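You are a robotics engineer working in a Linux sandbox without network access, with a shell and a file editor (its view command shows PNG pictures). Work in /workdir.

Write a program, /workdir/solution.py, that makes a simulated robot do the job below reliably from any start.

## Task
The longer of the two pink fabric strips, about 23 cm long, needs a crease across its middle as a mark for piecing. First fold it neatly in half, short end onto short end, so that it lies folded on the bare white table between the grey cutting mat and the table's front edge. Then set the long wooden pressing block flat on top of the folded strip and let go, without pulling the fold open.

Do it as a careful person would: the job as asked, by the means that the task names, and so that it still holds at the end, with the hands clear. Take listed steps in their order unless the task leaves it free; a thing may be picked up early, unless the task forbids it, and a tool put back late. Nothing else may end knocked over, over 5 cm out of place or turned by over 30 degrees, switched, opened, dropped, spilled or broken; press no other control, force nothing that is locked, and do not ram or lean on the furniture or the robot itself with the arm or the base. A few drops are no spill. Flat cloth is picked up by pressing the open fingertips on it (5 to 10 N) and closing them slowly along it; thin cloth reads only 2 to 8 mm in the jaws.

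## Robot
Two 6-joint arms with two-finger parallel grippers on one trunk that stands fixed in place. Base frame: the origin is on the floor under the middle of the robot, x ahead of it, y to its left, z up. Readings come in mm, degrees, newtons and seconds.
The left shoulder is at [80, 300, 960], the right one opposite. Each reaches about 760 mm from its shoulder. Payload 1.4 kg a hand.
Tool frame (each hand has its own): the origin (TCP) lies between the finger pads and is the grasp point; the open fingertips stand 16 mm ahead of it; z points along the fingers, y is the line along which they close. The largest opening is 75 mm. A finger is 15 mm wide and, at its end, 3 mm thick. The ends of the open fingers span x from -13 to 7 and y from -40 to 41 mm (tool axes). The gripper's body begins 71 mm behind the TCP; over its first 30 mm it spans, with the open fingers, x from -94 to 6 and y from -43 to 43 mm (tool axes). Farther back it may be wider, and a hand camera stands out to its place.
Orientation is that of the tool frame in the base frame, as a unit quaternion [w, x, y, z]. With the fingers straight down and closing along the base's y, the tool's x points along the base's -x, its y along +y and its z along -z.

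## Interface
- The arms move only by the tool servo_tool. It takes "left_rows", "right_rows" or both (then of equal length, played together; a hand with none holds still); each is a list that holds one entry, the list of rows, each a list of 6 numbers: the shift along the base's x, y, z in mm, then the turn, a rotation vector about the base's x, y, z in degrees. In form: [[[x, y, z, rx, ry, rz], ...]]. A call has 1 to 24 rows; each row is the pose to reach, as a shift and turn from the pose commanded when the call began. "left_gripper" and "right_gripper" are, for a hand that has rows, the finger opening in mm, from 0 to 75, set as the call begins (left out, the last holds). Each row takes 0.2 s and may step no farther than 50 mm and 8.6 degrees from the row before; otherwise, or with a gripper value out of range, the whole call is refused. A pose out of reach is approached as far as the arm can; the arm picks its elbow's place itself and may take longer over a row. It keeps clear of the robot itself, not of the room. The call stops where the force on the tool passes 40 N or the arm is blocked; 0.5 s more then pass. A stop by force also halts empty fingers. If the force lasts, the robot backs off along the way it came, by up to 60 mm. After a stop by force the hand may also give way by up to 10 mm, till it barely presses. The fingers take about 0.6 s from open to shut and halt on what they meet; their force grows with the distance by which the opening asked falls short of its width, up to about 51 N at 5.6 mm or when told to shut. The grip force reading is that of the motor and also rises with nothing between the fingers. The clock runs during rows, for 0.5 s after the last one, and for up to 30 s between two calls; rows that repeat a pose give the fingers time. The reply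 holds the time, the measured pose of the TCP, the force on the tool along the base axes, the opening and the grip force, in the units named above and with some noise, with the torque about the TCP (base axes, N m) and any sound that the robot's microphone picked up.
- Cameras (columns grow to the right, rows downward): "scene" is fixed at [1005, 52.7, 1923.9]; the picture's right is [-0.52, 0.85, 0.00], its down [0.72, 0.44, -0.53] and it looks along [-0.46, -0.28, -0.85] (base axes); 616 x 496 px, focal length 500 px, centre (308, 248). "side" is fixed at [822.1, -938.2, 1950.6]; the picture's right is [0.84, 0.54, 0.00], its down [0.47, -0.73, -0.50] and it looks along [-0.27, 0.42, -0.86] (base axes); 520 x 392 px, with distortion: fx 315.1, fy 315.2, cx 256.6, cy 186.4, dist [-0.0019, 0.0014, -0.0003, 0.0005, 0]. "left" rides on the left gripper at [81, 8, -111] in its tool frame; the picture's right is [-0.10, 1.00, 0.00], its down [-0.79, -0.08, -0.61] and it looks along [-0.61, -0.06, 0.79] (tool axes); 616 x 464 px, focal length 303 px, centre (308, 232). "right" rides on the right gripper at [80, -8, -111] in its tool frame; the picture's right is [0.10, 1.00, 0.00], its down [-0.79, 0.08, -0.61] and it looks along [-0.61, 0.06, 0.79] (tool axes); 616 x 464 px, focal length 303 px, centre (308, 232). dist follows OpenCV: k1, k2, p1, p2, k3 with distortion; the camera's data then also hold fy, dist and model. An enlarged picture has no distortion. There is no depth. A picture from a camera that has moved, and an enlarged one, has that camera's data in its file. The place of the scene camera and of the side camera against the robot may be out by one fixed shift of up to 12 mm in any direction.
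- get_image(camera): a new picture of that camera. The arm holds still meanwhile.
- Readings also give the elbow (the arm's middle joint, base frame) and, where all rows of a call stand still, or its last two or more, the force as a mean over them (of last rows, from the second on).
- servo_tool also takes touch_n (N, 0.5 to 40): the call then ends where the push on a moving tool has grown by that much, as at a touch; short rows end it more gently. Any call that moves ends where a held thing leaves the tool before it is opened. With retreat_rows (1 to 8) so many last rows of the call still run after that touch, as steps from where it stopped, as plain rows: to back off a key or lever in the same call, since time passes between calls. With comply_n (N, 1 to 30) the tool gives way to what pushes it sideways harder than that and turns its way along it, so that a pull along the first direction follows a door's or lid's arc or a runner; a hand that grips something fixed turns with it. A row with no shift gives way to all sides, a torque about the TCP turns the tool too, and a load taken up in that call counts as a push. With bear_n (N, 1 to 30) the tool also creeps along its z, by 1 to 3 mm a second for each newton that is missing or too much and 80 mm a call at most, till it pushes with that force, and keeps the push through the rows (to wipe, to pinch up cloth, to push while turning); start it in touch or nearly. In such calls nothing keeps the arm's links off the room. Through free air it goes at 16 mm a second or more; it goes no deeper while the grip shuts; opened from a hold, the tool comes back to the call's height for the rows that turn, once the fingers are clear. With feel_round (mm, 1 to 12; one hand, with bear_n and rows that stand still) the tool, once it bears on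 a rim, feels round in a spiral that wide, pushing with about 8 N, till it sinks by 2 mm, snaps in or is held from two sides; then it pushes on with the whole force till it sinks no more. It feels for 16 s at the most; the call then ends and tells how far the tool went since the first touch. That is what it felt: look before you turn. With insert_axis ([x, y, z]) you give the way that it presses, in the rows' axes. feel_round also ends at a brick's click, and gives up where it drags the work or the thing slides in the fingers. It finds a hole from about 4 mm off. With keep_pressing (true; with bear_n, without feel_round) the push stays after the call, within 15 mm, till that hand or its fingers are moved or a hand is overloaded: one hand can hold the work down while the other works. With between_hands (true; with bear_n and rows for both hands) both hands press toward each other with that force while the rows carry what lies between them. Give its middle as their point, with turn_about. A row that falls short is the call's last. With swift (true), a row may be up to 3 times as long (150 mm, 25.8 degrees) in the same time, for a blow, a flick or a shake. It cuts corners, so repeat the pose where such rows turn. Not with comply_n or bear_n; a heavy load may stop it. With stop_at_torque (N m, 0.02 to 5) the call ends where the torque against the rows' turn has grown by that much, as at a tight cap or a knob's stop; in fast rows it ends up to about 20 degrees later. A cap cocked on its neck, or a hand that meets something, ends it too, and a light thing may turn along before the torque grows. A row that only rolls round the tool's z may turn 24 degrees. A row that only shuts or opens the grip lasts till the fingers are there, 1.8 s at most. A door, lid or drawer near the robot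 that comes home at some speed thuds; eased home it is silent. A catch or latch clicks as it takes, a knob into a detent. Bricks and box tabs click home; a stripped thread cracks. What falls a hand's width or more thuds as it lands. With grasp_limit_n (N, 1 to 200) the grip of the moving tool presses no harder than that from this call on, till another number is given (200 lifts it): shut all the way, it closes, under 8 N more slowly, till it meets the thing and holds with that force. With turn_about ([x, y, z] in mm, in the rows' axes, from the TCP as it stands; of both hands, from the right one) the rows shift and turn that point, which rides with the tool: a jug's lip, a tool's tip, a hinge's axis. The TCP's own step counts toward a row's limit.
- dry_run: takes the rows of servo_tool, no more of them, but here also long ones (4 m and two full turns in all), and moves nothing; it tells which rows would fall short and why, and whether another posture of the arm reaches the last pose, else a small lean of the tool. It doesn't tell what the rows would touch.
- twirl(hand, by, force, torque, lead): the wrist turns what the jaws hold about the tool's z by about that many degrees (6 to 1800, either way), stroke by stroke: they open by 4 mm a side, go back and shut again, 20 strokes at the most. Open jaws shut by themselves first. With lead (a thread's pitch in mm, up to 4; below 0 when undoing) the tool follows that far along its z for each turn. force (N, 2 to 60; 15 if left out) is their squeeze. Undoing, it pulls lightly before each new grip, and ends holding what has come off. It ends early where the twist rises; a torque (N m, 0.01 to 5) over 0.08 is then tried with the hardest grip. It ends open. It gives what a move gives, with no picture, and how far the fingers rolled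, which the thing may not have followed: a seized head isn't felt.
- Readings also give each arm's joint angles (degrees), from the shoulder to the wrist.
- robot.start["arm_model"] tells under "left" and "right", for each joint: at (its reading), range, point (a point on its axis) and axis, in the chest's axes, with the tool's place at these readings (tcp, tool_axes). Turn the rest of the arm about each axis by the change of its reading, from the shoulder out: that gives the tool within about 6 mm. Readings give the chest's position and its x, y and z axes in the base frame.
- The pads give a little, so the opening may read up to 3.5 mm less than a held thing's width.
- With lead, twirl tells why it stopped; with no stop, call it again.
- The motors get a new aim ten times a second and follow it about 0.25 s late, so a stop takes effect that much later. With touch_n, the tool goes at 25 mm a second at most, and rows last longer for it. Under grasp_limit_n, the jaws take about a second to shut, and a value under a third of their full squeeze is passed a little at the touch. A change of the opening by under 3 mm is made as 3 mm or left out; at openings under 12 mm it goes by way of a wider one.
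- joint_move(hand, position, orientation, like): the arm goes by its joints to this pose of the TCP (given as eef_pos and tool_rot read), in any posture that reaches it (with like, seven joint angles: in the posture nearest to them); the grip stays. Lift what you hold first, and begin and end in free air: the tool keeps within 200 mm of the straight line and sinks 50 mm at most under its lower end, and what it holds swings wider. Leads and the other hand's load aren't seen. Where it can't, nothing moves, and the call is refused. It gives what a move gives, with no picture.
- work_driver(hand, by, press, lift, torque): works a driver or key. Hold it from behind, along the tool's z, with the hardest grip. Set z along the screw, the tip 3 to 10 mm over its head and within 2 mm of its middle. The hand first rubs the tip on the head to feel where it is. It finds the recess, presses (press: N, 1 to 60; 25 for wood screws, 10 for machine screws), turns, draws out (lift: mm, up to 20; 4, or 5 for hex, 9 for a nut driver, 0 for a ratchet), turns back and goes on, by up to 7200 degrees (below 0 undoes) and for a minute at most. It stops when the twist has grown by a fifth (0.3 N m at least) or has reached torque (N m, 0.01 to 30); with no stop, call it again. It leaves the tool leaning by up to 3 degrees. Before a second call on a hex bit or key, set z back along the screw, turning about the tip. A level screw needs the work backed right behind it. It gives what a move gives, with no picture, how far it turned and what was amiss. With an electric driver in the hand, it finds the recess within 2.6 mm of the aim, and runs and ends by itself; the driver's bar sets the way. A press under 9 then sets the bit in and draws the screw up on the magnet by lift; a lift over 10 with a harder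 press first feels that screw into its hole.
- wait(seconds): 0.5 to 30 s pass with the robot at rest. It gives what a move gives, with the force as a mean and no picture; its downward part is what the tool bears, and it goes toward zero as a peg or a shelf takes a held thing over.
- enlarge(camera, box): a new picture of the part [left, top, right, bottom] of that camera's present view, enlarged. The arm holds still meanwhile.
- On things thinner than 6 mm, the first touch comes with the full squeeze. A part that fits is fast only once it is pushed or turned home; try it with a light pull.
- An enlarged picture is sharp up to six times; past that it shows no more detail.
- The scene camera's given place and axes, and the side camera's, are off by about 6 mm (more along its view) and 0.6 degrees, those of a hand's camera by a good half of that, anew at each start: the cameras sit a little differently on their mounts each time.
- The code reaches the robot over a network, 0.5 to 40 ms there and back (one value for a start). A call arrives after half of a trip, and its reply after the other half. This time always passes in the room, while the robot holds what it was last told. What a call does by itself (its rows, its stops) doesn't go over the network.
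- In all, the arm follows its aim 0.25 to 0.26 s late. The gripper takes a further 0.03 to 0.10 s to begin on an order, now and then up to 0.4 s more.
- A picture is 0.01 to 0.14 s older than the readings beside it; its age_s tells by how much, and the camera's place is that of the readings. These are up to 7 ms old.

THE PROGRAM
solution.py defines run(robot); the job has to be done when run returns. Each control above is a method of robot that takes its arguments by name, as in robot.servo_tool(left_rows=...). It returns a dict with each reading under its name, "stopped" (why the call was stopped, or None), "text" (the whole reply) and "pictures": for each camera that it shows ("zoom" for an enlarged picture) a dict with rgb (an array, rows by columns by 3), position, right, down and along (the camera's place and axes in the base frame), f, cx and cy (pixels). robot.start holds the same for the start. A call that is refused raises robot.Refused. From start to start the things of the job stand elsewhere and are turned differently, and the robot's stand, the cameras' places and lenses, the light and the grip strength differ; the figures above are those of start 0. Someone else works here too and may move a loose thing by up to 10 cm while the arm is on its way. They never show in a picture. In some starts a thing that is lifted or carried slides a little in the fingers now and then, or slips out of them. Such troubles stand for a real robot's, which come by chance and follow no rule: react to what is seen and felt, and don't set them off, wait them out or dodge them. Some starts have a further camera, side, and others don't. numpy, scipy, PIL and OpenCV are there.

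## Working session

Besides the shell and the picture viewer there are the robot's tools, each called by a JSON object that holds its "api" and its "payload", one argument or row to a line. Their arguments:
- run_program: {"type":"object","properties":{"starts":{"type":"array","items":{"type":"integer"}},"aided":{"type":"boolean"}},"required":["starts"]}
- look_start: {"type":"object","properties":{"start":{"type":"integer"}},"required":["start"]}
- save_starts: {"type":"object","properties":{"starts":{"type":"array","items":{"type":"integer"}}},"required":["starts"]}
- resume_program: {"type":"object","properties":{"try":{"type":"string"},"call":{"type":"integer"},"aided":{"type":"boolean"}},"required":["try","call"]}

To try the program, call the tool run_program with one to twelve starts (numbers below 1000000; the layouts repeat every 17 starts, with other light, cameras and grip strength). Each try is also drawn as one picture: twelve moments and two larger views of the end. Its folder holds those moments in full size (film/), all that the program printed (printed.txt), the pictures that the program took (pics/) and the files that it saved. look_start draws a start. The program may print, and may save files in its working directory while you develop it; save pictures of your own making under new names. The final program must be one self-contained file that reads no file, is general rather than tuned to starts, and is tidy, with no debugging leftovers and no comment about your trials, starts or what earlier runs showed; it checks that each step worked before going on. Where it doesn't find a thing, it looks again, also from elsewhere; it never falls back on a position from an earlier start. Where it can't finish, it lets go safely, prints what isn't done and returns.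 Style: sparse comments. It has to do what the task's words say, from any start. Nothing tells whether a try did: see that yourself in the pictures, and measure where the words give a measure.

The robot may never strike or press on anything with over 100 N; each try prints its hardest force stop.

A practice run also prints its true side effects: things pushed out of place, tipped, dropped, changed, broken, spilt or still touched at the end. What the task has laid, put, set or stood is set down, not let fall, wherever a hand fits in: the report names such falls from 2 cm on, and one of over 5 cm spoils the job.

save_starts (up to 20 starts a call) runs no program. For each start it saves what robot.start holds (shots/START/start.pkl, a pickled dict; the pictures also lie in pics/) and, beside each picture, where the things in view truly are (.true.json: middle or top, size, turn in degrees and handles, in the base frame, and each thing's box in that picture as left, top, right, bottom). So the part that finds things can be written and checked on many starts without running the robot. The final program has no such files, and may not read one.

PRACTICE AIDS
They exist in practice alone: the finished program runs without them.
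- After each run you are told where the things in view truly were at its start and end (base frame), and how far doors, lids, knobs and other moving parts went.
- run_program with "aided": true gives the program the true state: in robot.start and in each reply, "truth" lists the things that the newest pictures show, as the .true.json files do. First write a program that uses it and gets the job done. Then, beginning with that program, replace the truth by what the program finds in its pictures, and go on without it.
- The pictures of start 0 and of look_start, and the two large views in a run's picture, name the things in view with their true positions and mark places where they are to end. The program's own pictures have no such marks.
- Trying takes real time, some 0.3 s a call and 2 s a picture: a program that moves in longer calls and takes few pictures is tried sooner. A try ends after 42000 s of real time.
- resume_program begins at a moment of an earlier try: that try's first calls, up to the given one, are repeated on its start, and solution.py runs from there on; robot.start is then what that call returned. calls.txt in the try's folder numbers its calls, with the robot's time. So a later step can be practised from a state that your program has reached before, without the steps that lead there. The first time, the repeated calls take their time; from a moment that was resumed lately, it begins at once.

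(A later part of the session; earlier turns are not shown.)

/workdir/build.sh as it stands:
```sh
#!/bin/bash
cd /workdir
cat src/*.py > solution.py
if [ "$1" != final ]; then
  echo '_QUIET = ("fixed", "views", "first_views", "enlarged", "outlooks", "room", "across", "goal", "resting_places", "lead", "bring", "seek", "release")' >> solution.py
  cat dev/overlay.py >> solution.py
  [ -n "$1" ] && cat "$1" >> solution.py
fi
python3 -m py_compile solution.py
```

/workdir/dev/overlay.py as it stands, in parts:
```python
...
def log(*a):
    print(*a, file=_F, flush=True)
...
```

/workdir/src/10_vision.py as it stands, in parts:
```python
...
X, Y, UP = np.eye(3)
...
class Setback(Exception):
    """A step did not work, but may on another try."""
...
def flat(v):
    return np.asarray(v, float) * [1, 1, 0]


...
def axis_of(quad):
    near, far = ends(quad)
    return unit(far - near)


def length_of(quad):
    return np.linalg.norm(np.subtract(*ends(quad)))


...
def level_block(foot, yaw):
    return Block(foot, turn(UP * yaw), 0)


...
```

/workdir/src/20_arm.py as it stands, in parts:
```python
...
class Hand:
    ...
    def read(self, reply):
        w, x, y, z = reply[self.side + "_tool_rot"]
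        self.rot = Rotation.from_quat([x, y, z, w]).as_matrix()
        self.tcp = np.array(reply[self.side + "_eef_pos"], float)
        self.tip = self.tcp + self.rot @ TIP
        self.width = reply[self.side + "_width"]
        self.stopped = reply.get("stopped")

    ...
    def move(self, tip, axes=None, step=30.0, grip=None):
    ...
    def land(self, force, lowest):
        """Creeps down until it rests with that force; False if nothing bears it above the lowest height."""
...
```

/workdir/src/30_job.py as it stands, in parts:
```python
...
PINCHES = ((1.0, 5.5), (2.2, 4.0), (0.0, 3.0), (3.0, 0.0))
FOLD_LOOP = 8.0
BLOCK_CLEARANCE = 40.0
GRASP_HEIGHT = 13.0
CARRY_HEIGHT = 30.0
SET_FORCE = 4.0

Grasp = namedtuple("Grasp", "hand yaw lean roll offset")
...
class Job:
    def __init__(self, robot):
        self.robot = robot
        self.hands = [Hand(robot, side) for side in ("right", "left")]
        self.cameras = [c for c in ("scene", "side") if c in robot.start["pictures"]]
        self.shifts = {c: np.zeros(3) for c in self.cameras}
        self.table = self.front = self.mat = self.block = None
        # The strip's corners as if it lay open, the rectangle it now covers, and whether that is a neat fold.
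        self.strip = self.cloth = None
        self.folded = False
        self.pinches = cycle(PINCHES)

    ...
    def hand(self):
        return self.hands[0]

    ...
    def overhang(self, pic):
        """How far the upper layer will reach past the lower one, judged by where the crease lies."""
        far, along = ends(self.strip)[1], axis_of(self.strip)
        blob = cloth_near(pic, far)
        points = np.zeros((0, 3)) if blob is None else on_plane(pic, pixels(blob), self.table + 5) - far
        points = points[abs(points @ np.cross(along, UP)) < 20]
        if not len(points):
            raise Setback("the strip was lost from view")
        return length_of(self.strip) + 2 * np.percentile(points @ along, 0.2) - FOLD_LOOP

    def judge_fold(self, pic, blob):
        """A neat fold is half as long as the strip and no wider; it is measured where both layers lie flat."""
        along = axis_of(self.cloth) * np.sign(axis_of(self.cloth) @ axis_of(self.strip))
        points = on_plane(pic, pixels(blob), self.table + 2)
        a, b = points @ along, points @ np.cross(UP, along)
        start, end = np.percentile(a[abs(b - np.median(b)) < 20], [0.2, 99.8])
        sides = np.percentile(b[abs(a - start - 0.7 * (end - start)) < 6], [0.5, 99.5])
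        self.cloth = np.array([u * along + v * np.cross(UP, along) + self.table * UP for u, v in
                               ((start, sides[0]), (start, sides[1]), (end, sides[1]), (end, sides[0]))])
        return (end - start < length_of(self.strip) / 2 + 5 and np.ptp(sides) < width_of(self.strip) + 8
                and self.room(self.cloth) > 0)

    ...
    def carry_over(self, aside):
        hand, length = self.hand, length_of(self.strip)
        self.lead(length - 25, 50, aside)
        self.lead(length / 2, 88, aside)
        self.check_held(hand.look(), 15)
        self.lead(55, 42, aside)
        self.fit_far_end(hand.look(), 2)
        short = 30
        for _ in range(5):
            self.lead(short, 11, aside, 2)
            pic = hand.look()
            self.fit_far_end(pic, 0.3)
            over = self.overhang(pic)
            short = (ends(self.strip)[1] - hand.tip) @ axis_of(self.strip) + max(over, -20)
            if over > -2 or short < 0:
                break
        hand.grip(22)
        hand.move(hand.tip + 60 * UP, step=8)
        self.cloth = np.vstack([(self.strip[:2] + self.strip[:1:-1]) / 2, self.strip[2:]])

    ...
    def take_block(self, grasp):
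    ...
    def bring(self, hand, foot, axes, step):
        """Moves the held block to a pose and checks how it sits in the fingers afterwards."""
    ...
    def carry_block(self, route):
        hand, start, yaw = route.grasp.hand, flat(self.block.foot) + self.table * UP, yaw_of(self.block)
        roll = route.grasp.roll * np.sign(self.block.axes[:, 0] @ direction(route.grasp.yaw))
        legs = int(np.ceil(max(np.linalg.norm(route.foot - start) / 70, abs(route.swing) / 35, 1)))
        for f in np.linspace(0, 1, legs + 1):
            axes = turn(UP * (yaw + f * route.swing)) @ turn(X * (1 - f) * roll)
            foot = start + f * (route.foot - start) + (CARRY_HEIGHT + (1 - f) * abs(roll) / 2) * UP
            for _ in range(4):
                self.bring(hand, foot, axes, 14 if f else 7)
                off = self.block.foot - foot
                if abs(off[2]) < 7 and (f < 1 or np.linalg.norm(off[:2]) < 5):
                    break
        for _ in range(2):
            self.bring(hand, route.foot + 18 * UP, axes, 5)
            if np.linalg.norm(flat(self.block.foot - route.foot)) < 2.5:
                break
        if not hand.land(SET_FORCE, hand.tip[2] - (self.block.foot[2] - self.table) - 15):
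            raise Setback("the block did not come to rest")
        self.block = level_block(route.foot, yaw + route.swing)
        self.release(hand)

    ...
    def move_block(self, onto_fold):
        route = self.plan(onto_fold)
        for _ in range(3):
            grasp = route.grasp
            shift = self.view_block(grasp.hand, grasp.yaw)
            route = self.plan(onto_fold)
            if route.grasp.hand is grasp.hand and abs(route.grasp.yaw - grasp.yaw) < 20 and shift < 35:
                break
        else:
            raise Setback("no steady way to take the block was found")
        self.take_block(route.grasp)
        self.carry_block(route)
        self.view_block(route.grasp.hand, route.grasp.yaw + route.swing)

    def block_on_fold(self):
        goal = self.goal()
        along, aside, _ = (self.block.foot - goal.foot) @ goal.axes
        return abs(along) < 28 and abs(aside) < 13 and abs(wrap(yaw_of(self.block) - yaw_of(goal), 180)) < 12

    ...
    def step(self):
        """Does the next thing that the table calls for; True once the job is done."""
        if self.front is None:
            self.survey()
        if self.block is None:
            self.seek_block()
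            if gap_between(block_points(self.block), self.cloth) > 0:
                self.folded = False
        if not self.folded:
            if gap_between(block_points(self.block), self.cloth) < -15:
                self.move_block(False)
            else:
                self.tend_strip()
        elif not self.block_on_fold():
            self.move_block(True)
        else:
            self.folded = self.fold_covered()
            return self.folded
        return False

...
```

```bash
cd /workdir && cat dev/crop.py && for s in 205 210 212 213; do echo == $s; grep -E "TRUE long|judge|g=22|g=5.5|pinch" runs/013_start$s/log.txt | cut -c1-150; done
```

```text
import sys, cv2, numpy as np, glob
# crop.py out box(l,t,r,b) scale idxlist run...
out = sys.argv[1]; l, t, r, b = map(int, sys.argv[2].split(',')); sc = float(sys.argv[3]); idx = [int(i) for i in sys.argv[4].split(',')]
rows = []
for run in sys.argv[5:]:
    fs = [f for f in sorted(glob.glob(f'runs/{run}/pics/*_right.png')) if '000_' not in f]
    row = []
    for i in idx:
        im = cv2.imread(fs[i])[t:b, l:r] if -len(fs) <= i < len(fs) else np.zeros((b - t, r - l, 3), np.uint8)
        im = cv2.resize(im, None, fx=sc, fy=sc, interpolation=cv2.INTER_CUBIC)
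        cv2.putText(im, f'{run} {i}', (4, 14), 0, .45, (0, 0, 255), 1)
        row.append(im)
    rows.append(np.hstack(row))
cv2.imwrite(out, np.vstack(rows))
== 205
    TRUE long pink ([[458, -436, 880], [520, -425, 880], [482, -204, 880], [420, -207, 880]], 880)
    TRUE long pink ([[458, -436, 880], [521, -425, 880], [482, -204, 880], [420, -207, 880]], 880)
  #16 t=14.1 r n=8 d=[0. 0. 0. 0. 0. 0.] g=5.5 b=7.0 tcp=[486.0, -421.7, 896.0] F=[4.67, -1.28, 9.08] w=5.6/0.2  
    TRUE long pink ([[468, -441, 880], [518, -431, 881], [479, -212, 880], [417, -217, 880]], 889)
> pinch -> 0.68 ends=([489.6, -430.5, 879.2], [451.9, -203.6, 879.2]) skew=[ 1.5 -0.5 -4.4] tip=[ 489.6 -421.1  880.4]
    TRUE long pink ([[451, -423, 909], [506, -414, 910], [481, -205, 880], [419, -206, 880]], 910)
    TRUE long pink ([[450, -334, 969], [504, -322, 966], [481, -205, 880], [419, -206, 880]], 969)
    TRUE long pink ([[435, -274, 932], [490, -264, 929], [481, -205, 880], [419, -206, 880]], 932)
    TRUE long pink ([[432, -253, 903], [486, -242, 900], [481, -205, 880], [419, -206, 880]], 903)
    TRUE long pink ([[430, -252, 898], [486, -241, 896], [481, -205, 880], [419, -206, 880]], 898)
    TRUE long pink ([[429, -240, 899], [482, -231, 897], [481, -205, 880], [419, -206, 880]], 899)
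    TRUE long pink ([[431, -238, 901], [484, -230, 899], [481, -205, 880], [419, -206, 880]], 901)
    TRUE long pink ([[430, -232, 900], [483, -224, 898], [481, -205, 880], [419, -206, 880]], 900)
  #30 t=29.1 r n=5 d=[0. 0. 0. 0. 0. 0.] g=22.0 b=None tcp=[451.4, -216.7, 905.1] F=[1.89, -0.16, 1.07] w=22.4/0.1  
    TRUE long pink ([[422, -207, 890], [482, -200, 889], [481, -205, 880], [419, -206, 880]], 894)
> judge_fold -> True mid=[ 457.  -259.3  879.2] yaw=97.1 L=-1.9 W=0.5
    TRUE long pink ([[427, -206, 881], [479, -198, 881], [487, -205, 880], [425, -207, 880]], 895)
    TRUE long pink ([[425, -207, 881], [477, -198, 881], [485, -205, 880], [423, -208, 880]], 895)
    TRUE long pink ([[424, -210, 890], [482, -199, 887], [484, -205, 880], [422, -209, 880]], 895)
    TRUE long pink ([[424, -209, 888], [482, -199, 886], [484, -205, 880], [422, -209, 880]], 889)
    TRUE long pink ([[424, -207, 881], [476, -196, 882], [484, -205, 880], [422, -209, 880]], 885)
    TRUE long pink ([[424, -207, 881], [476, -196, 881], [484, -205, 880], [422, -208, 880]], 884)
== 210
    TRUE long pink ([[458, -436, 880], [520, -425, 880], [482, -204, 880], [420, -207, 880]], 880)
    TRUE long pink ([[457, -436, 880], [520, -425, 880], [482, -204, 880], [420, -206, 880]], 880)
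  #15 t=13.0 r n=8 d=[0. 0. 0. 0. 0. 0.] g=5.5 b=7.0 tcp=[486.3, -424.7, 898.7] F=[5.89, -1.44, 8.09] w=5.0/0.6  
    TRUE long pink ([[468, -441, 886], [516, -431, 883], [482, -213, 880], [420, -217, 880]], 890)
> pinch -> 2.60 ends=([489.6, -435.5, 881.8], [448.7, -209.2, 881.8]) skew=[0.6 1.4 2. ] tip=[ 490.6 -424.2  883.3]
    TRUE long pink ([[451, -426, 916], [506, -419, 913], [484, -210, 880], [422, -209, 880]], 918)
    TRUE long pink ([[443, -341, 966], [497, -333, 964], [484, -209, 880], [422, -209, 880]], 967)
    TRUE long pink ([[435, -280, 929], [491, -274, 927], [484, -209, 880], [422, -209, 880]], 929)
    TRUE long pink ([[436, -255, 902], [490, -250, 902], [484, -209, 880], [422, -209, 880]], 903)
    TRUE long pink ([[432, -254, 896], [488, -249, 896], [484, -209, 880], [422, -209, 880]], 898)
    TRUE long pink ([[431, -248, 897], [484, -242, 894], [484, -209, 880], [422, -209, 880]], 897)
    TRUE long pink ([[433, -247, 897], [486, -241, 896], [484, -209, 880], [422, -209, 880]], 897)
    TRUE long pink ([[432, -239, 898], [485, -233, 897], [484, -209, 880], [422, -209, 880]], 898)
  #29 t=27.9 r n=5 d=[0. 0. 0. 0. 0. 0.] g=22.0 b=None tcp=[455.0, -218.5, 909.0] F=[-0.62, -0.82, 0.12] w=21.9/0.2  
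    TRUE long pink ([[425, -213, 890], [485, -207, 890], [484, -209, 880], [422, -209, 880]], 894)
> judge_fold -> True mid=[ 462.4 -260.8  881.8] yaw=97.4 L=-2.9 W=1.1
    TRUE long pink ([[427, -208, 887], [482, -204, 887], [484, -210, 880], [422, -209, 880]], 887)
    TRUE long pink ([[435, -209, 881], [477, -203, 882], [484, -210, 880], [422, -210, 880]], 882)
    TRUE long pink ([[434, -209, 881], [476, -203, 881], [484, -210, 880], [422, -210, 880]], 881)
== 212
    TRUE long pink ([[458, -486, 880], [520, -475, 880], [482, -254, 880], [420, -257, 880]], 880)
    TRUE long pink ([[458, -486, 880], [521, -475, 880], [482, -254, 880], [419, -257, 880]], 880)
  #16 t=14.4 r n=8 d=[0. 0. 0. 0. 0. 0.] g=5.5 b=7.0 tcp=[485.1, -470.5, 896.9] F=[5.02, -1.88, 9.01] w=5.2/0.9  
    TRUE long pink ([[476, -493, 880], [518, -477, 881], [456, -268, 880], [395, -279, 880]], 890)
> pinch -> 1.85 ends=([488.5, -481.8, 879.9], [449.0, -255.2, 879.9]) skew=[2.6 0.1 0. ] tip=[ 489.  -470.2  881.4]
    TRUE long pink ([[455, -476, 913], [509, -464, 911], [456, -260, 880], [394, -270, 880]], 915)
    TRUE long pink ([[449, -389, 967], [501, -377, 962], [456, -260, 880], [394, -270, 880]], 968)
    TRUE long pink ([[421, -339, 930], [472, -320, 926], [456, -260, 880], [394, -270, 880]], 931)
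    TRUE long pink ([[415, -314, 900], [464, -296, 896], [456, -260, 880], [394, -270, 880]], 900)
    TRUE long pink ([[412, -302, 899], [461, -285, 896], [456, -260, 880], [394, -269, 880]], 899)
    TRUE long pink ([[411, -297, 899], [460, -281, 896], [456, -260, 880], [394, -269, 880]], 899)
  #28 t=27.9 r n=5 d=[0. 0. 0. 0. 0. 0.] g=22.0 b=None tcp=[428.4, -276.4, 906.0] F=[-0.31, -0.05, 0.05] w=22.4/0.1  
    TRUE long pink ([[397, -272, 891], [455, -256, 889], [456, -260, 880], [394, -270, 880]], 894)
> judge_fold -> True mid=[ 439.9 -317.4  879.9] yaw=105.5 L=-3.6 W=0.2
    TRUE long pink ([[399, -267, 885], [449, -253, 886], [456, -260, 880], [395, -269, 880]], 886)
    TRUE long pink ([[405, -266, 880], [446, -253, 883], [456, -261, 880], [395, -270, 880]], 884)
    TRUE long pink ([[405, -266, 881], [446, -253, 882], [456, -261, 880], [395, -270, 880]], 884)
    TRUE long pink ([[405, -266, 881], [446, -253, 881], [456, -261, 880], [395, -270, 880]], 881)
== 213
    TRUE long pink ([[458, -436, 880], [520, -425, 880], [482, -204, 880], [420, -207, 880]], 880)
    TRUE long pink ([[458, -436, 880], [521, -425, 880], [482, -204, 880], [419, -207, 880]], 880)
  #17 t=14.6 r n=8 d=[0. 0. 0. 0. 0. 0.] g=5.5 b=7.0 tcp=[486.3, -417.2, 895.3] F=[5.49, -1.44, 8.91] w=5.1/0.8  
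    TRUE long pink ([[469, -439, 886], [517, -430, 883], [481, -212, 880], [419, -216, 880]], 890)
> pinch -> 0.83 ends=([489.4, -427.8, 878.3], [452.1, -200.9, 878.3]) skew=[-0.1 -3.9  0. ] tip=[ 489.2 -415.9  879.6]
    TRUE long pink ([[453, -425, 911], [508, -418, 907], [484, -208, 880], [421, -207, 880]], 913)
    TRUE long pink ([[448, -332, 970], [502, -325, 966], [484, -208, 880], [421, -207, 880]], 970)
    TRUE long pink ([[435, -276, 932], [490, -271, 927], [484, -208, 880], [421, -207, 880]], 932)
    TRUE long pink ([[435, -252, 905], [487, -247, 901], [484, -208, 880], [421, -207, 880]], 905)
    TRUE long pink ([[433, -251, 900], [487, -246, 896], [484, -208, 880], [421, -208, 880]], 900)
    TRUE long pink ([[432, -247, 899], [485, -242, 894], [484, -208, 880], [421, -207, 880]], 899)
    TRUE long pink ([[432, -240, 898], [484, -236, 894], [484, -208, 880], [421, -207, 880]], 898)
  #30 t=28.7 r n=5 d=[0. 0. 0. 0. 0. 0.] g=22.0 b=None tcp=[453.2, -225.2, 903.4] F=[-0.07, -0.53, -0.04] w=21.9/0.1  
    TRUE long pink ([[424, -213, 890], [484, -207, 890], [484, -208, 880], [421, -207, 880]], 893)
> judge_fold -> True mid=[ 458.8 -262.2  878.4] yaw=96.1 L=-3.5 W=-0.4
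    TRUE long pink ([[421, -210, 882], [484, -205, 883], [483, -211, 880], [421, -210, 880]], 883)
    TRUE long pink ([[421, -210, 882], [484, -205, 882], [483, -211, 880], [421, -210, 880]], 882)
    TRUE long pink ([[421, -210, 882], [484, -205, 881], [483, -211, 880], [421, -210, 880]], 882)
    TRUE long pink ([[421, -210, 881], [484, -205, 881], [483, -211, 880], [421, -210, 880]], 881)
```

```bash
cd /workdir && head -5 runs/013_start210/calls.txt | cut -c1-200; tail -32 runs/013_start210/calls.txt | cut -c1-120; tail -42 runs/013_start210/log.txt | cut -c1-180
```

```text
1 0.1 s enlarge
2 0.2 s enlarge
3 2.6 s servo_tool
4 2.6 s get_image
5 4.0 s servo_tool
33 34.1 s servo_tool
34 34.1 s get_image
35 35.4 s servo_tool
36 35.4 s get_image
37 36.8 s servo_tool
38 37.5 s servo_tool
39 37.5 s get_image
40 39.3 s servo_tool
41 40.7 s servo_tool
42 42.6 s servo_tool
43 44.1 s servo_tool
44 44.1 s get_image
45 45.0 s servo_tool
46 45.1 s get_image
47 46.6 s servo_tool
48 46.6 s get_image
49 48.4 s servo_tool
50 48.4 s get_image
51 50.1 s servo_tool
52 50.1 s get_image
53 51.5 s servo_tool
54 51.5 s get_image
55 53.2 s servo_tool
56 55.0 s servo_tool
57 56.7 s servo_tool
58 58.4 s servo_tool
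59 60.7 s servo_tool
60 61.6 s servo_tool
61 61.6 s get_image
62 65.8 s servo_tool
63 65.8 s get_image
64 65.8 s get_image
  #48 get_image right
> held_block -> Block([420.7, -129.0, 912.7] yaw -93.4 tilt [0.2 0.4] s 0.96) 
  #49 t=48.4 r n=6 d=[ 20.3 -67.1  -0.8  -1.   -0.3   5.8] g=None b=None tcp=[439.2, -201.7, 936.7] F=[-4.8, -1.2, -5.7] w=59.2/54.2  
    TRUE wooden pr ([439, -198, 931], -88, 1)
  #50 get_image right
> held_block -> Block([439.1, -194.5, 912.1] yaw -87.3 tilt [-0.3  0.4] s 0.98) 
  #51 t=50.1 r n=6 d=[ 23.6 -65.9  -0.2  -1.1  -0.7   5. ] g=None b=None tcp=[460.4, -266.6, 943.1] F=[-7.2, -0.5, -5.4] w=59.2/53.8  
    TRUE wooden pr ([460, -261, 939], -83, 2)
  #52 get_image right
> held_block -> Block([460.7, -259.7, 918.5] yaw -82.2 tilt [0.7 0.6] s 0.97) 
  #53 t=51.5 r n=4 d=[  2.   -0.8 -18.6  -0.6   0.6  -0. ] g=None b=None tcp=[464.7, -267.5, 927.5] F=[0.1, -0.3, -1.4] w=59.2/54.3  
    TRUE wooden pr ([464, -262, 924], -83, 2)
  #54 get_image right
> held_block -> Block([464.6, -260.7, 902.9] yaw -82.3 tilt [0.5 0.5] s 0.96) 
  #55 t=53.2 r n=6 d=[0. 0. 0. 0. 0. 0.] g=None b=4.0 tcp=[462.6, -268.2, 909.5] F=[2.29, 0.8, -0.57] w=59.2/53.6  
    TRUE long pink ([[427, -208, 887], [482, -204, 887], [484, -210, 880], [422, -209, 880]], 887)
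    TRUE wooden pr ([462, -263, 906], -83, 2)
  #56 t=55.0 r n=6 d=[0. 0. 0. 0. 0. 0.] g=None b=4.0 tcp=[461.8, -268.1, 905.3] F=[4.27, 1.2, 2.26] w=59.2/54.2  
    TRUE long pink ([[435, -209, 881], [477, -203, 882], [484, -210, 880], [422, -210, 880]], 882)
    TRUE wooden pr ([461, -263, 901], -83, 1)
  #57 t=56.7 r n=6 d=[0. 0. 0. 0. 0. 0.] g=None b=4.0 tcp=[461.8, -268.0, 905.2] F=[5.15, 1.17, 4.01] w=59.2/53.6  
  #58 t=58.4 r n=5 d=[0. 0. 0. 0. 0. 0.] g=75.0 b=None tcp=[464.4, -267.8, 905.1] F=[0.88, 0.31, 1.09] w=75.0/0.0  
    TRUE long pink ([[434, -209, 881], [476, -203, 881], [484, -210, 880], [422, -210, 880]], 881)
    TRUE wooden pr ([461, -263, 901], -83, 0)
  #59 t=60.7 r n=9 d=[  0.1 -12.5  67.4  -0.1  -0.   -0. ] g=None b=None tcp=[463.4, -280.1, 964.6] F=[-0.9, -0.1, -2.6] w=75.0/0.0  
> carry_block -> None 
  #60 t=61.6 r n=2 d=[  5.6 -38.8  12.8   1.3   0.4  -0.3] g=75.0 b=None tcp=[467.6, -319.8, 986.2] F=[-8.6, 1.1, -2.7] w=75.0/0.1  
  #61 get_image right
> find_block -> Block([459.0, -264.2, 878.4] yaw -82.1 tilt [-0.9  0.1] s 0.97) 
> see_block -> [-2.0, -3.4, -3.6] Block([460.4, -264.2, 878.2] yaw -82.1 tilt [-0.  0.] s 0.97) skew=[-1.1  1.8  1.9]
> view_block -> 5.37 
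> move_block -> None 
> step -> False 
> block_on_fold -> True 
  #62 t=65.8 r n=17 d=[-231.6 -143.9   48.8   -6.3   10.3  -97.8] g=75.0 b=None tcp=[241.7, -465.6, 1030.7] F=[2.2, -1.2, 1.1] w=75.0/0.0  
  #63 get_image scene
  #64 get_image side
> fold_covered -> True 
> step -> True 
> do -> None 
cwd /workdir/runs/013_start210
cpu 2.8
```

```bash
cd /workdir && python3 - <<'E'
import pickle,numpy as np,cv2
rows=[]
for s in (205,210,212,213):
    P=pickle.load(open(f'runs/013_start{s}/pics.pkl','rb'))
    print(s,[p[0] for p in P])
E
W=460 python3 dev/crop.py tmp/a.png 180,120,440,330 1.6 4,5,9,10,11 013_start210 013_start213
```

```text
205 [4, 6, 8, 10, 15, 19, 21, 24, 27, 29, 33, 35, 38, 44, 52, 55, 60, 62, 64, 66, 68, 75]
210 [4, 6, 8, 10, 14, 18, 20, 23, 26, 28, 32, 34, 36, 39, 44, 46, 48, 50, 52, 54, 61]
212 [4, 6, 8, 10, 15, 19, 21, 23, 25, 27, 31, 33, 35, 40, 42, 44, 46, 48, 50, 52, 59]
213 [4, 6, 8, 11, 16, 20, 22, 25, 27, 29, 33, 35, 37, 40, 45, 47, 49, 51, 53, 55, 57, 64]
```

View /workdir/tmp/a.png

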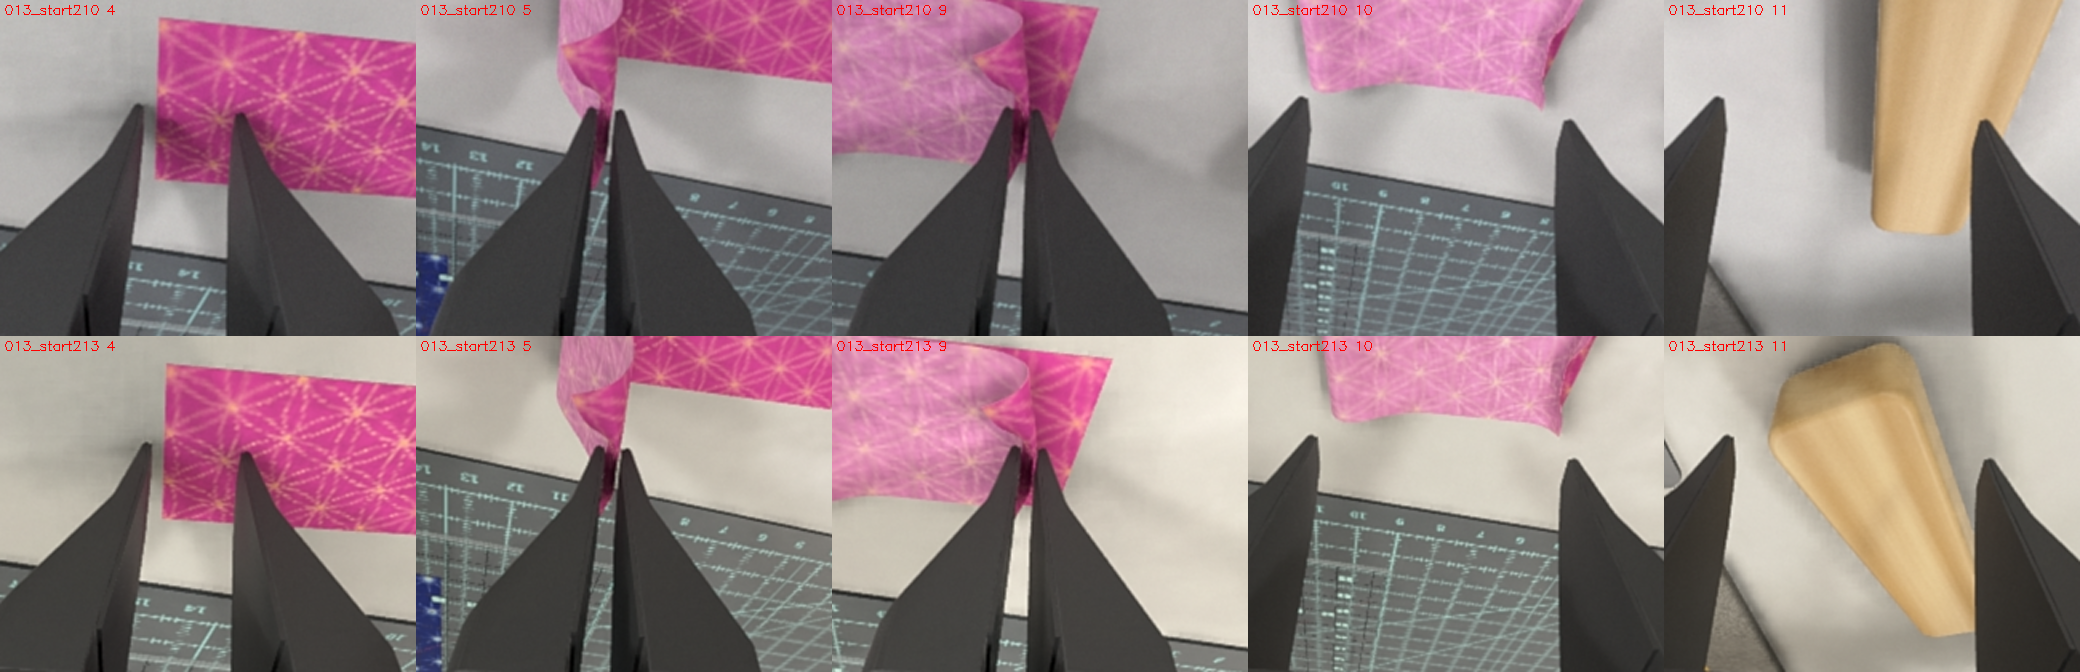

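```bash
cd /workdir && python3 - <<'E'
import re
p='src/30_job.py'
s=open(p).read()
old=s[s.index("        for _ in range(2):\n            self.bring(hand, route.foot + 18 * UP"):s.index("        self.block = level_block(route.foot, yaw + route.swing)")]
new='''        # Gliding in toward the fold's open end strokes the pinched edge flat instead of crushing it.
        glide = route.foot + 19 * UP - GLIDE * axis_of(self.cloth)
        for _ in range(2):
            self.bring(hand, glide, axes, 5)
            if np.linalg.norm(flat(self.block.foot - glide)) < 2.5:
                break
        hand.move(hand.tip + route.foot + 3 * UP - self.block.foot, step=3)
        if not hand.land(SET_FORCE, hand.tip[2] - 25):
            raise Setback("the block did not come to rest")
'''
s=s.replace(old,new).replace("SET_FORCE = 4.0\n","GLIDE = 18.0\nSET_FORCE = 4.0\n")
open(p,'w').write(s)
E
grep -n "^  #4[6-9]\|^  #5[0-3]" runs/013_start212/log.txt | cut -c1-120
cat > dev/p_replay.py <<'E'
_S = int(_os.getcwd().split("start")[-1].split("_")[0].split("/")[0])
_REPLAY = {210: ("013_start210", 52), 212: ("013_start212", 48), 205: ("013_start205", 66)}[_S]
E
./build.sh dev/p_replay.py
```

```text
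111:  #46 get_image right
113:  #47 t=48.5 r n=5 d=[ -1.5 -64.9  -1.4  -0.6   0.3   4.8] g=None b=None tcp=[440.5, -252.9, 935.6] F=[5.0, 0.7, -2.
115:  #48 get_image right
117:  #49 t=50.1 r n=5 d=[ -1.  -64.4  -1.4  -0.7   0.2   4.6] g=None b=None tcp=[440.6, -315.6, 934.8] F=[2.4, -0.4, -3
119:  #50 get_image right
121:  #51 t=51.3 r n=3 d=[ -1.6  -1.6 -12.6  -0.5   0.2   0.1] g=None b=None tcp=[437.2, -318.1, 922.6] F=[-1.3, 1.5, -4
123:  #52 get_image right
125:  #53 t=53.1 r n=6 d=[0. 0. 0. 0. 0. 0.] g=None b=4.0 tcp=[435.2, -317.9, 906.8] F=[5.65, 0.37, -1.26] w=60.2/54.2  
```

{"api": "resume_program", "payload": {
  "try": "013_start210",
  "call": 52,
  "aided": true
}}

```text
start 210: the program ran to its end; ended at 69 s after 12 calls; force stops 0; side effects: none; picture: runs/014_start210/film.png
truly, at the start (base frame, mm): long pink fabric strip middle [470.0, -318.0, 880.0], its own corners [[458.0, -436.0, 880.0], [520.0, -425.0, 880.0], [482.0, -204.0, 880.0], [420.0, -207.0, 880.0]], 100% lying open; cutting table front strip top [425.0, -500.0, 880.0], turned -90.0 degrees; wooden pressing clapper middle [435.0, -34.0, 900.0], turned -99.0 degrees
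truly, at the end (base frame, mm): long pink fabric strip middle [460.0, -260.0, 880.0], its own corners [[423.0, -205.0, 881.0], [486.0, -198.0, 881.0], [484.0, -210.0, 880.0], [422.0, -209.0, 880.0]], 56% lying open; cutting table front strip top [425.0, -500.0, 880.0], turned -90.0 degrees; wooden pressing clapper middle [462.0, -268.0, 901.0], turned -83.0 degrees
```

{"api": "resume_program", "payload": {
  "try": "013_start212",
  "call": 48,
  "aided": true
}}

```text
start 212: the program ran to its end; ended at 69 s after 14 calls; force stops 0; side effects: none; picture: runs/015_start212/film.png
truly, at the start (base frame, mm): long pink fabric strip middle [470.0, -368.0, 880.0], its own corners [[458.0, -486.0, 880.0], [520.0, -475.0, 880.0], [482.0, -254.0, 880.0], [420.0, -257.0, 880.0]], 100% lying open; cutting table front strip top [425.0, -550.0, 880.0], turned -90.0 degrees; wooden pressing clapper middle [443.0, -65.0, 900.0], turned 87.0 degrees
truly, at the end (base frame, mm): long pink fabric strip middle [440.0, -314.0, 880.0], its own corners [[394.0, -267.0, 880.0], [454.0, -250.0, 881.0], [456.0, -261.0, 880.0], [394.0, -270.0, 880.0]], 56% lying open; cutting table front strip top [425.0, -550.0, 880.0], turned -90.0 degrees; wooden pressing clapper middle [439.0, -325.0, 901.0], turned 105.0 degrees
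```

{"api": "resume_program", "payload": {
  "try": "013_start205",
  "call": 66,
  "aided": true
}}

```text
start 205: the program ran to its end; ended at 93 s after 12 calls; force stops 0; side effects: none; picture: runs/016_start205/film.png
truly, at the start (base frame, mm): long pink fabric strip middle [470.0, -318.0, 880.0], its own corners [[458.0, -436.0, 880.0], [520.0, -425.0, 880.0], [482.0, -204.0, 880.0], [420.0, -207.0, 880.0]], 100% lying open; cutting table front strip top [425.0, -500.0, 880.0], turned -90.0 degrees; wooden pressing clapper middle [414.0, -69.0, 900.0], turned 110.0 degrees
truly, at the end (base frame, mm): long pink fabric strip middle [463.0, -257.0, 880.0], its own corners [[422.0, -207.0, 881.0], [483.0, -195.0, 881.0], [484.0, -205.0, 880.0], [422.0, -209.0, 880.0]], 56% lying open; cutting table front strip top [425.0, -500.0, 880.0], turned -90.0 degrees; wooden pressing clapper middle [455.0, -268.0, 901.0], turned 98.0 degrees
! carry_block: Setback('the right arm was stopped in row 5 (right hand): the held thing left the tool; the commanded pose is now t
```

```bash
cd /workdir && for r in runs/01[456]_*; do echo == $r; tail -32 $r/log.txt | grep -E "TRUE|#.* r n|held" | cut -c1-150; done
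```

```text
== runs/014_start210
    TRUE wooden pr ([466, -279, 924], -83, 2)
> held_block -> Block([466.5, -277.9, 903.3] yaw -82.3 tilt [0.5 0.4] s 0.95) 
  #55 t=56.2 r n=9 d=[ -4.1  17.1 -18.5   0.    0.    0. ] g=None b=None tcp=[462.3, -271.7, 906.7] F=[2.5, -0.2, -0.9] w=59.2/54.0  
    TRUE long pink ([[424, -205, 882], [485, -199, 884], [484, -209, 880], [422, -209, 880]], 884)
    TRUE wooden pr ([462, -269, 903], -83, 2)
  #56 t=57.9 r n=6 d=[0. 0. 0. 0. 0. 0.] g=None b=4.0 tcp=[462.5, -271.7, 905.1] F=[5.87, -0.07, 2.6] w=59.2/53.4  
    TRUE long pink ([[423, -205, 881], [485, -198, 882], [484, -210, 880], [422, -209, 880]], 882)
    TRUE wooden pr ([462, -269, 901], -83, 1)
  #57 t=59.6 r n=6 d=[0. 0. 0. 0. 0. 0.] g=None b=4.0 tcp=[462.5, -271.7, 905.2] F=[5.89, 0.07, 3.43] w=59.2/53.6  
    TRUE long pink ([[423, -205, 881], [486, -198, 882], [484, -210, 880], [422, -209, 880]], 882)
  #58 t=61.3 r n=5 d=[0. 0. 0. 0. 0. 0.] g=75.0 b=None tcp=[463.8, -271.8, 905.2] F=[3.06, 0.09, 1.26] w=75.0/0.0  
    TRUE long pink ([[423, -205, 881], [486, -198, 881], [484, -210, 880], [422, -209, 880]], 881)
    TRUE wooden pr ([462, -268, 901], -83, 0)
  #59 t=63.6 r n=9 d=[  0.6 -12.1  67.3  -0.1  -0.   -0. ] g=None b=None tcp=[464.5, -280.8, 967.1] F=[-2.5, 0.1, -2.4] w=75.0/0.1  
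  #60 t=64.5 r n=2 d=[  4.5 -38.1  10.3   1.5   0.9  -0.2] g=75.0 b=None tcp=[469.7, -322.6, 982.4] F=[-7.4, 1.3, -3.2] w=75.0/0.0  
  #62 t=68.7 r n=17 d=[-233.6 -141.    52.6   -6.6    9.9  -98. ] g=75.0 b=None tcp=[238.8, -462.2, 1032.5] F=[2.9, 0.1, 1.4] w=75.0/0.0  
== runs/015_start212
> held_block -> Block([444.0, -333.2, 906.8] yaw 105.5 tilt [-1.1 -0.1] s 0.87) 
  #53 t=56.1 r n=10 d=[ -4.2  15.9 -23.9   0.    0.    0. ] g=None b=None tcp=[438.5, -320.7, 905.1] F=[2.4, -1.6, -2.4] w=60.2/53.7  
    TRUE long pink ([[394, -267, 881], [454, -250, 883], [456, -260, 880], [394, -270, 880]], 885)
    TRUE wooden pr ([439, -326, 903], 105, 2)
  #54 t=57.9 r n=6 d=[0. 0. 0. 0. 0. 0.] g=None b=4.0 tcp=[438.6, -321.1, 902.7] F=[5.36, -0.1, 2.49] w=60.2/53.5  
    TRUE long pink ([[394, -267, 881], [454, -250, 882], [456, -261, 880], [394, -270, 880]], 883)
    TRUE wooden pr ([439, -326, 902], 105, 2)
  #55 t=59.6 r n=6 d=[0. 0. 0. 0. 0. 0.] g=None b=4.0 tcp=[438.3, -320.7, 902.6] F=[4.12, -0.27, 3.27] w=60.2/53.9  
    TRUE long pink ([[394, -267, 880], [454, -250, 882], [456, -260, 880], [394, -270, 880]], 884)
    TRUE wooden pr ([438, -325, 902], 105, 2)
  #56 t=61.4 r n=5 d=[0. 0. 0. 0. 0. 0.] g=75.0 b=None tcp=[439.7, -320.6, 901.0] F=[2.34, -0.35, 1.05] w=74.9/0.1  
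    TRUE long pink ([[394, -267, 880], [454, -250, 881], [456, -261, 880], [394, -270, 880]], 881)
    TRUE wooden pr ([439, -325, 901], 105, 0)
  #57 t=63.7 r n=9 d=[  1.5 -11.6  69.8  -0.    0.   -0. ] g=None b=None tcp=[440.1, -329.8, 963.3] F=[-0.4, 0.5, -2.6] w=74.9/0.0  
  #58 t=64.8 r n=2 d=[ 15.3 -43.4  12.3   2.1   1.4   0.2] g=75.0 b=None tcp=[454.6, -374.2, 981.9] F=[-1.0, 1.1, -0.5] w=74.9/0.2  
  #60 t=69.2 r n=18 d=[-217.8  -89.1   52.5  -10.8    8.3 -105.5] g=75.0 b=None tcp=[241.9, -464.6, 1032.3] F=[2.4, -1.5, 2.4] w=74.9/0.0  
== runs/016_start205
    TRUE wooden pr ([458, -279, 928], 97, 1)
> held_block -> Block([460.6, -276.0, 905.3] yaw 96.9 tilt [-0.9  0.1] s 0.89) 
  #69 t=80.2 r n=10 d=[ -3.6  16.6 -23.2   0.    0.    0. ] g=None b=None tcp=[459.1, -265.2, 908.4] F=[0.6, -0.1, -2.0] w=59.6/51.1  
    TRUE long pink ([[422, -206, 881], [482, -195, 883], [484, -205, 880], [422, -209, 880]], 885)
    TRUE wooden pr ([456, -268, 904], 98, 1)
  #70 t=81.9 r n=6 d=[0. 0. 0. 0. 0. 0.] g=None b=4.0 tcp=[458.9, -265.2, 905.8] F=[4.01, 0.16, 2.57] w=59.6/50.5  
    TRUE long pink ([[422, -207, 880], [483, -195, 882], [484, -205, 880], [422, -209, 880]], 884)
    TRUE wooden pr ([455, -268, 901], 98, 1)
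  #71 t=83.6 r n=6 d=[0. 0. 0. 0. 0. 0.] g=None b=4.0 tcp=[458.9, -265.2, 906.0] F=[4.17, 0.38, 3.67] w=59.6/51.0  
    TRUE wooden pr ([455, -268, 901], 98, 2)
  #72 t=85.3 r n=5 d=[0. 0. 0. 0. 0. 0.] g=75.0 b=None tcp=[461.0, -264.9, 904.5] F=[3.3, 0.17, 1.57] w=74.8/0.1  
    TRUE long pink ([[422, -207, 881], [483, -195, 881], [484, -205, 880], [422, -209, 880]], 881)
    TRUE wooden pr ([455, -268, 901], 98, 0)
  #73 t=87.7 r n=9 d=[-0.6 -8.9 65.5 -0.  -0.  -0. ] g=None b=None tcp=[458.0, -271.9, 960.9] F=[0.5, 1.0, -1.6] w=74.8/0.3  
  #74 t=88.6 r n=2 d=[  6.3 -45.4  13.9   4.    1.3   0.5] g=75.0 b=None tcp=[465.7, -316.7, 984.4] F=[-11.1, 1.6, -5.6] w=74.8/0.0  
  #76 t=92.8 r n=17 d=[-228.9 -145.9   50.    -7.8    9.2  -97.4] g=75.0 b=None tcp=[242.5, -466.0, 1031.1] F=[2.7, -1.1, 0.4] w=74.8/0.1  
```

```bash
cd /workdir && python3 - <<'E'
p='src/30_job.py'
s=open(p).read()
def rep(a,b):
    global s
    assert s.count(a)==1,(a,s.count(a))
    s=s.replace(a,b)
rep("FOLD_LOOP = 8.0\n","")
rep("np.percentile(points @ along, 0.2) - FOLD_LOOP","np.percentile(points @ along, 0.2)")
rep("short = 30\n","short = 36\n")
rep("length_of(self.strip) / 2 + 5 and","length_of(self.strip) / 2 + 8 and")
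rep("        self.folded = False\n        self.pinches","        self.folded = self.set_down = False\n        self.pinches")
rep("        self.take_block(route.grasp)\n        self.carry_block(route)\n","        self.set_down = False\n        self.take_block(route.grasp)\n        self.carry_block(route)\n        self.set_down = True\n")
rep("elif not self.block_on_fold():","elif not (self.set_down and self.block_on_fold()):")
open(p,'w').write(s)
E
cat > dev/summ.py <<'E'
import sys,glob,re,ast,numpy as np
for pat in sys.argv[1:]:
  for r in sorted(glob.glob(f'/workdir/runs/{pat}_*'),key=lambda r:int(r.split('start')[-1])):
    L=open(r+'/log.txt').read().splitlines()
    c=[l for l in L if 'TRUE long' in l]; b=[l for l in L if 'TRUE wooden' in l]
    n=int(r.split('start')[-1])
    out=f"{r.split('/')[-1]} L{n%17:<2}"
    if c and b:
        q,top=ast.literal_eval(c[-1].split('pink ')[1]); q=np.array(q,float)[:,:2]
        ctr,yaw,tilt=ast.literal_eval(b[-1].split('pr ')[1])
        d=np.linalg.norm(q[0]-q[3]),np.linalg.norm(q[1]-q[2])
        a=np.array([np.cos(np.radians(yaw)),np.sin(np.radians(yaw))]); e=q.mean(0)-np.array(ctr[:2]); a*=np.sign(a@e)
        over=(q[:2].mean(0)-q[2:].mean(0))@a; s=np.array([-a[1],a[0]])
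        out+=f" corners {d[0]:.0f},{d[1]:.0f} w {np.linalg.norm(q[0]-q[1]):.0f}/{np.linalg.norm(q[2]-q[3]):.0f} 01-23 along {over:+.0f} side {(q[:2].mean(0)-q[2:].mean(0))@s:+.0f} top {top} | blk z{ctr[2]} tilt {tilt} along {57.5-e@a:+.0f} side {e@s:+.0f} |"
    out+=" J:"+" ".join(re.sub(r'.*-> (\w)\w* .*(L=\S+) (W=\S+)',r'\1 \2 \3',l) for l in L if l.startswith('> judge_fold'))
    out+=" pinch%d"%sum(l.startswith('> pinch') for l in L)+" take%d"%sum(l.startswith('> take_block') for l in L)
    if any(' l n=' in l for l in L): out+=" LEFT"
    if any('REACH' in l for l in L): out+=" REACH%d"%sum('REACH' in l for l in L)
    print(out)
E
python3 dev/summ.py 013 014 015 016; ./build.sh
```

```text
013_start205 L1  corners 2,12 w 53/62 01-23 along +5 side +2 top 884 | blk z901 tilt 0 along -1 side -6 | J:T L=-1.9 W=0.5 pinch1 take2
013_start210 L6  corners 12,11 w 42/62 01-23 along +4 side -2 top 881 | blk z901 tilt 0 along +2 side +0 | J:T L=-2.9 W=1.1 pinch1 take1
013_start212 L8  corners 11,13 w 43/62 01-23 along +6 side -2 top 881 | blk z901 tilt 0 along -1 side -6 | J:T L=-3.6 W=0.2 pinch1 take1
013_start213 L9  corners 0,6 w 63/62 01-23 along +3 side -1 top 881 | blk z901 tilt 0 along +2 side -0 | J:T L=-3.5 W=-0.4 pinch1 take1 REACH4
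014_start210 L6  corners 4,12 w 63/62 01-23 along +8 side -2 top 881 | blk z901 tilt 0 along -6 side +1 | J:T L=-2.9 W=1.1 pinch1 take1
015_start212 L8  corners 3,11 w 62/63 01-23 along +7 side -1 top 881 | blk z901 tilt 0 along -7 side -2 | J:T L=-3.6 W=0.2 pinch1 take1
016_start205 L1  corners 2,10 w 62/62 01-23 along +6 side -0 top 881 | blk z901 tilt 0 along -6 side -7 | J:T L=-1.9 W=0.5 pinch1 take2
```

{"api": "run_program", "payload": {
  "starts": [221,222,223,224,225,226,227,228,229],
  "aided": true
}}

```text
start 221: the program ran to its end; ended at 72 s after 72 calls; force stops 0; side effects: none; picture: runs/017_start221/film.png
truly, at the start (base frame, mm): long pink fabric strip middle [470.0, -318.0, 880.0], its own corners [[458.0, -436.0, 880.0], [520.0, -425.0, 880.0], [482.0, -204.0, 880.0], [420.0, -207.0, 880.0]], 100% lying open; cutting table front strip top [425.0, -500.0, 880.0], turned -90.0 degrees; wooden pressing clapper middle [446.0, 33.0, 900.0], turned 71.0 degrees
truly, at the end (base frame, mm): long pink fabric strip middle [444.0, -272.0, 880.0], its own corners [[402.0, -232.0, 881.0], [463.0, -216.0, 881.0], [460.0, -211.0, 880.0], [398.0, -219.0, 880.0]], 57% lying open; cutting table front strip top [425.0, -500.0, 880.0], turned -90.0 degrees; wooden pressing clapper middle [443.0, -276.0, 901.0], turned 104.0 degrees

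start 222: the program ran to its end; ended at 68 s after 59 calls; force stops 0; side effects: none; picture: runs/017_start222/film.png
truly, at the start (base frame, mm): long pink fabric strip middle [470.0, -318.0, 880.0], its own corners [[458.0, -436.0, 880.0], [520.0, -425.0, 880.0], [482.0, -204.0, 880.0], [420.0, -207.0, 880.0]], 100% lying open; cutting table front strip top [425.0, -500.0, 880.0], turned -90.0 degrees; wooden pressing clapper middle [414.0, -69.0, 900.0], turned 110.0 degrees
truly, at the end (base frame, mm): long pink fabric strip middle [460.0, -265.0, 880.0], its own corners [[425.0, -217.0, 881.0], [488.0, -212.0, 881.0], [483.0, -207.0, 880.0], [420.0, -207.0, 880.0]], 56% lying open; cutting table front strip top [425.0, -500.0, 880.0], turned -90.0 degrees; wooden pressing clapper middle [456.0, -275.0, 901.0], turned 96.0 degrees

start 223: the program ran to its end; ended at 37 s after 31 calls; force stops 0; side effects: none; picture: runs/017_start223/film.png
truly, at the start (base frame, mm): long pink fabric strip middle [470.0, -318.0, 880.0], its own corners [[458.0, -436.0, 880.0], [520.0, -425.0, 880.0], [482.0, -204.0, 880.0], [420.0, -207.0, 880.0]], 100% lying open; cutting table front strip top [425.0, -500.0, 880.0], turned -90.0 degrees; wooden pressing clapper middle [396.0, -117.0, 900.0], turned -15.0 degrees
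truly, at the end (base frame, mm): long pink fabric strip middle [460.0, -266.0, 882.0], its own corners [[425.0, -221.0, 889.0], [486.0, -216.0, 890.0], [483.0, -207.0, 880.0], [421.0, -207.0, 880.0]], 55% lying open; cutting table front strip top [425.0, -500.0, 880.0], turned -90.0 degrees; wooden pressing clapper middle [396.0, -117.0, 900.0], turned -15.0 degrees
! plan: Unfinished('the block lies out of reach')
Not done: setting the block on the fold (the block lies out of reach).

start 224: the program ran to its end; ended at 90 s after 92 calls; force stops 0; side effects: none; picture: runs/017_start224/film.png
truly, at the start (base frame, mm): long pink fabric strip middle [470.0, -318.0, 880.0], its own corners [[458.0, -436.0, 880.0], [520.0, -425.0, 880.0], [482.0, -204.0, 880.0], [420.0, -207.0, 880.0]], 100% lying open; cutting table front strip top [425.0, -500.0, 880.0], turned -90.0 degrees; wooden pressing clapper middle [422.0, -86.0, 900.0], turned -86.0 degrees
truly, at the end (base frame, mm): long pink fabric strip middle [461.0, -284.0, 880.0], its own corners [[435.0, -237.0, 881.0], [478.0, -232.0, 881.0], [483.0, -227.0, 880.0], [421.0, -228.0, 880.0]], 55% lying open; cutting table front strip top [425.0, -500.0, 880.0], turned -90.0 degrees; wooden pressing clapper middle [462.0, -283.0, 901.0], turned 100.0 degrees
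! take_block: Setback('the block was moved')

start 225: the program ran to its end; ended at 75 s after 77 calls; force stops 0; side effects: none; picture: runs/017_start225/film.png
truly, at the start (base frame, mm): long pink fabric strip middle [470.0, -318.0, 880.0], its own corners [[458.0, -436.0, 880.0], [520.0, -425.0, 880.0], [482.0, -204.0, 880.0], [420.0, -207.0, 880.0]], 100% lying open; cutting table front strip top [425.0, -500.0, 880.0], turned -90.0 degrees; wooden pressing clapper middle [492.0, -92.0, 900.0], turned -103.0 degrees
truly, at the end (base frame, mm): long pink fabric strip middle [462.0, -295.0, 880.0], its own corners [[424.0, -249.0, 881.0], [487.0, -240.0, 881.0], [483.0, -236.0, 880.0], [420.0, -238.0, 880.0]], 57% lying open; cutting table front strip top [425.0, -500.0, 880.0], turned -90.0 degrees; wooden pressing clapper middle [464.0, -297.0, 901.0], turned -81.0 degrees

start 226: the program ran to its end; ended at 72 s after 72 calls; force stops 0; side effects: none; picture: runs/017_start226/film.png
truly, at the start (base frame, mm): long pink fabric strip middle [470.0, -318.0, 880.0], its own corners [[458.0, -436.0, 880.0], [520.0, -425.0, 880.0], [482.0, -204.0, 880.0], [420.0, -207.0, 880.0]], 100% lying open; cutting table front strip top [425.0, -500.0, 880.0], turned -90.0 degrees; wooden pressing clapper middle [500.0, -15.0, 900.0], turned 92.0 degrees
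truly, at the end (base frame, mm): long pink fabric strip middle [453.0, -268.0, 880.0], its own corners [[413.0, -223.0, 881.0], [475.0, -213.0, 881.0], [472.0, -208.0, 880.0], [409.0, -213.0, 880.0]], 57% lying open; cutting table front strip top [425.0, -500.0, 880.0], turned -90.0 degrees; wooden pressing clapper middle [455.0, -275.0, 901.0], turned 101.0 degrees

start 227: the program ran to its end; ended at 70 s after 69 calls; force stops 0; side effects: none; picture: runs/017_start227/film.png
truly, at the start (base frame, mm): long pink fabric strip middle [470.0, -318.0, 880.0], its own corners [[458.0, -436.0, 880.0], [520.0, -425.0, 880.0], [482.0, -204.0, 880.0], [420.0, -207.0, 880.0]], 100% lying open; cutting table front strip top [425.0, -500.0, 880.0], turned -90.0 degrees; wooden pressing clapper middle [435.0, -34.0, 900.0], turned -99.0 degrees
truly, at the end (base frame, mm): long pink fabric strip middle [443.0, -270.0, 880.0], its own corners [[398.0, -229.0, 881.0], [459.0, -211.0, 881.0], [458.0, -211.0, 880.0], [396.0, -220.0, 880.0]], 54% lying open; cutting table front strip top [425.0, -500.0, 880.0], turned -90.0 degrees; wooden pressing clapper middle [446.0, -273.0, 901.0], turned -75.0 degrees

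start 228: the program ran to its end; ended at 68 s after 65 calls; force stops 0; side effects: none; picture: runs/017_start228/film.png
truly, at the start (base frame, mm): long pink fabric strip middle [470.0, -318.0, 880.0], its own corners [[458.0, -436.0, 880.0], [520.0, -425.0, 880.0], [482.0, -204.0, 880.0], [420.0, -207.0, 880.0]], 100% lying open; cutting table front strip top [425.0, -500.0, 880.0], turned -90.0 degrees; wooden pressing clapper middle [467.0, -68.0, 900.0], turned -92.0 degrees
truly, at the end (base frame, mm): long pink fabric strip middle [443.0, -272.0, 880.0], its own corners [[401.0, -232.0, 881.0], [462.0, -216.0, 881.0], [458.0, -211.0, 880.0], [396.0, -219.0, 880.0]], 58% lying open; cutting table front strip top [425.0, -500.0, 880.0], turned -90.0 degrees; wooden pressing clapper middle [443.0, -280.0, 901.0], turned -75.0 degrees

start 229: the program ran to its end; ended at 74 s after 70 calls; force stops 0; side effects: none; picture: runs/017_start229/film.png
truly, at the start (base frame, mm): long pink fabric strip middle [470.0, -368.0, 880.0], its own corners [[458.0, -486.0, 880.0], [520.0, -475.0, 880.0], [482.0, -254.0, 880.0], [420.0, -257.0, 880.0]], 100% lying open; cutting table front strip top [425.0, -550.0, 880.0], turned -90.0 degrees; wooden pressing clapper middle [443.0, -65.0, 900.0], turned 87.0 degrees
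truly, at the end (base frame, mm): long pink fabric strip middle [460.0, -314.0, 880.0], its own corners [[424.0, -268.0, 881.0], [487.0, -261.0, 881.0], [484.0, -256.0, 880.0], [422.0, -255.0, 880.0]], 57% lying open; cutting table front strip top [425.0, -550.0, 880.0], turned -90.0 degrees; wooden pressing clapper middle [460.0, -322.0, 901.0], turned 96.0 degrees
! take_block: Setback('the block was moved')
```

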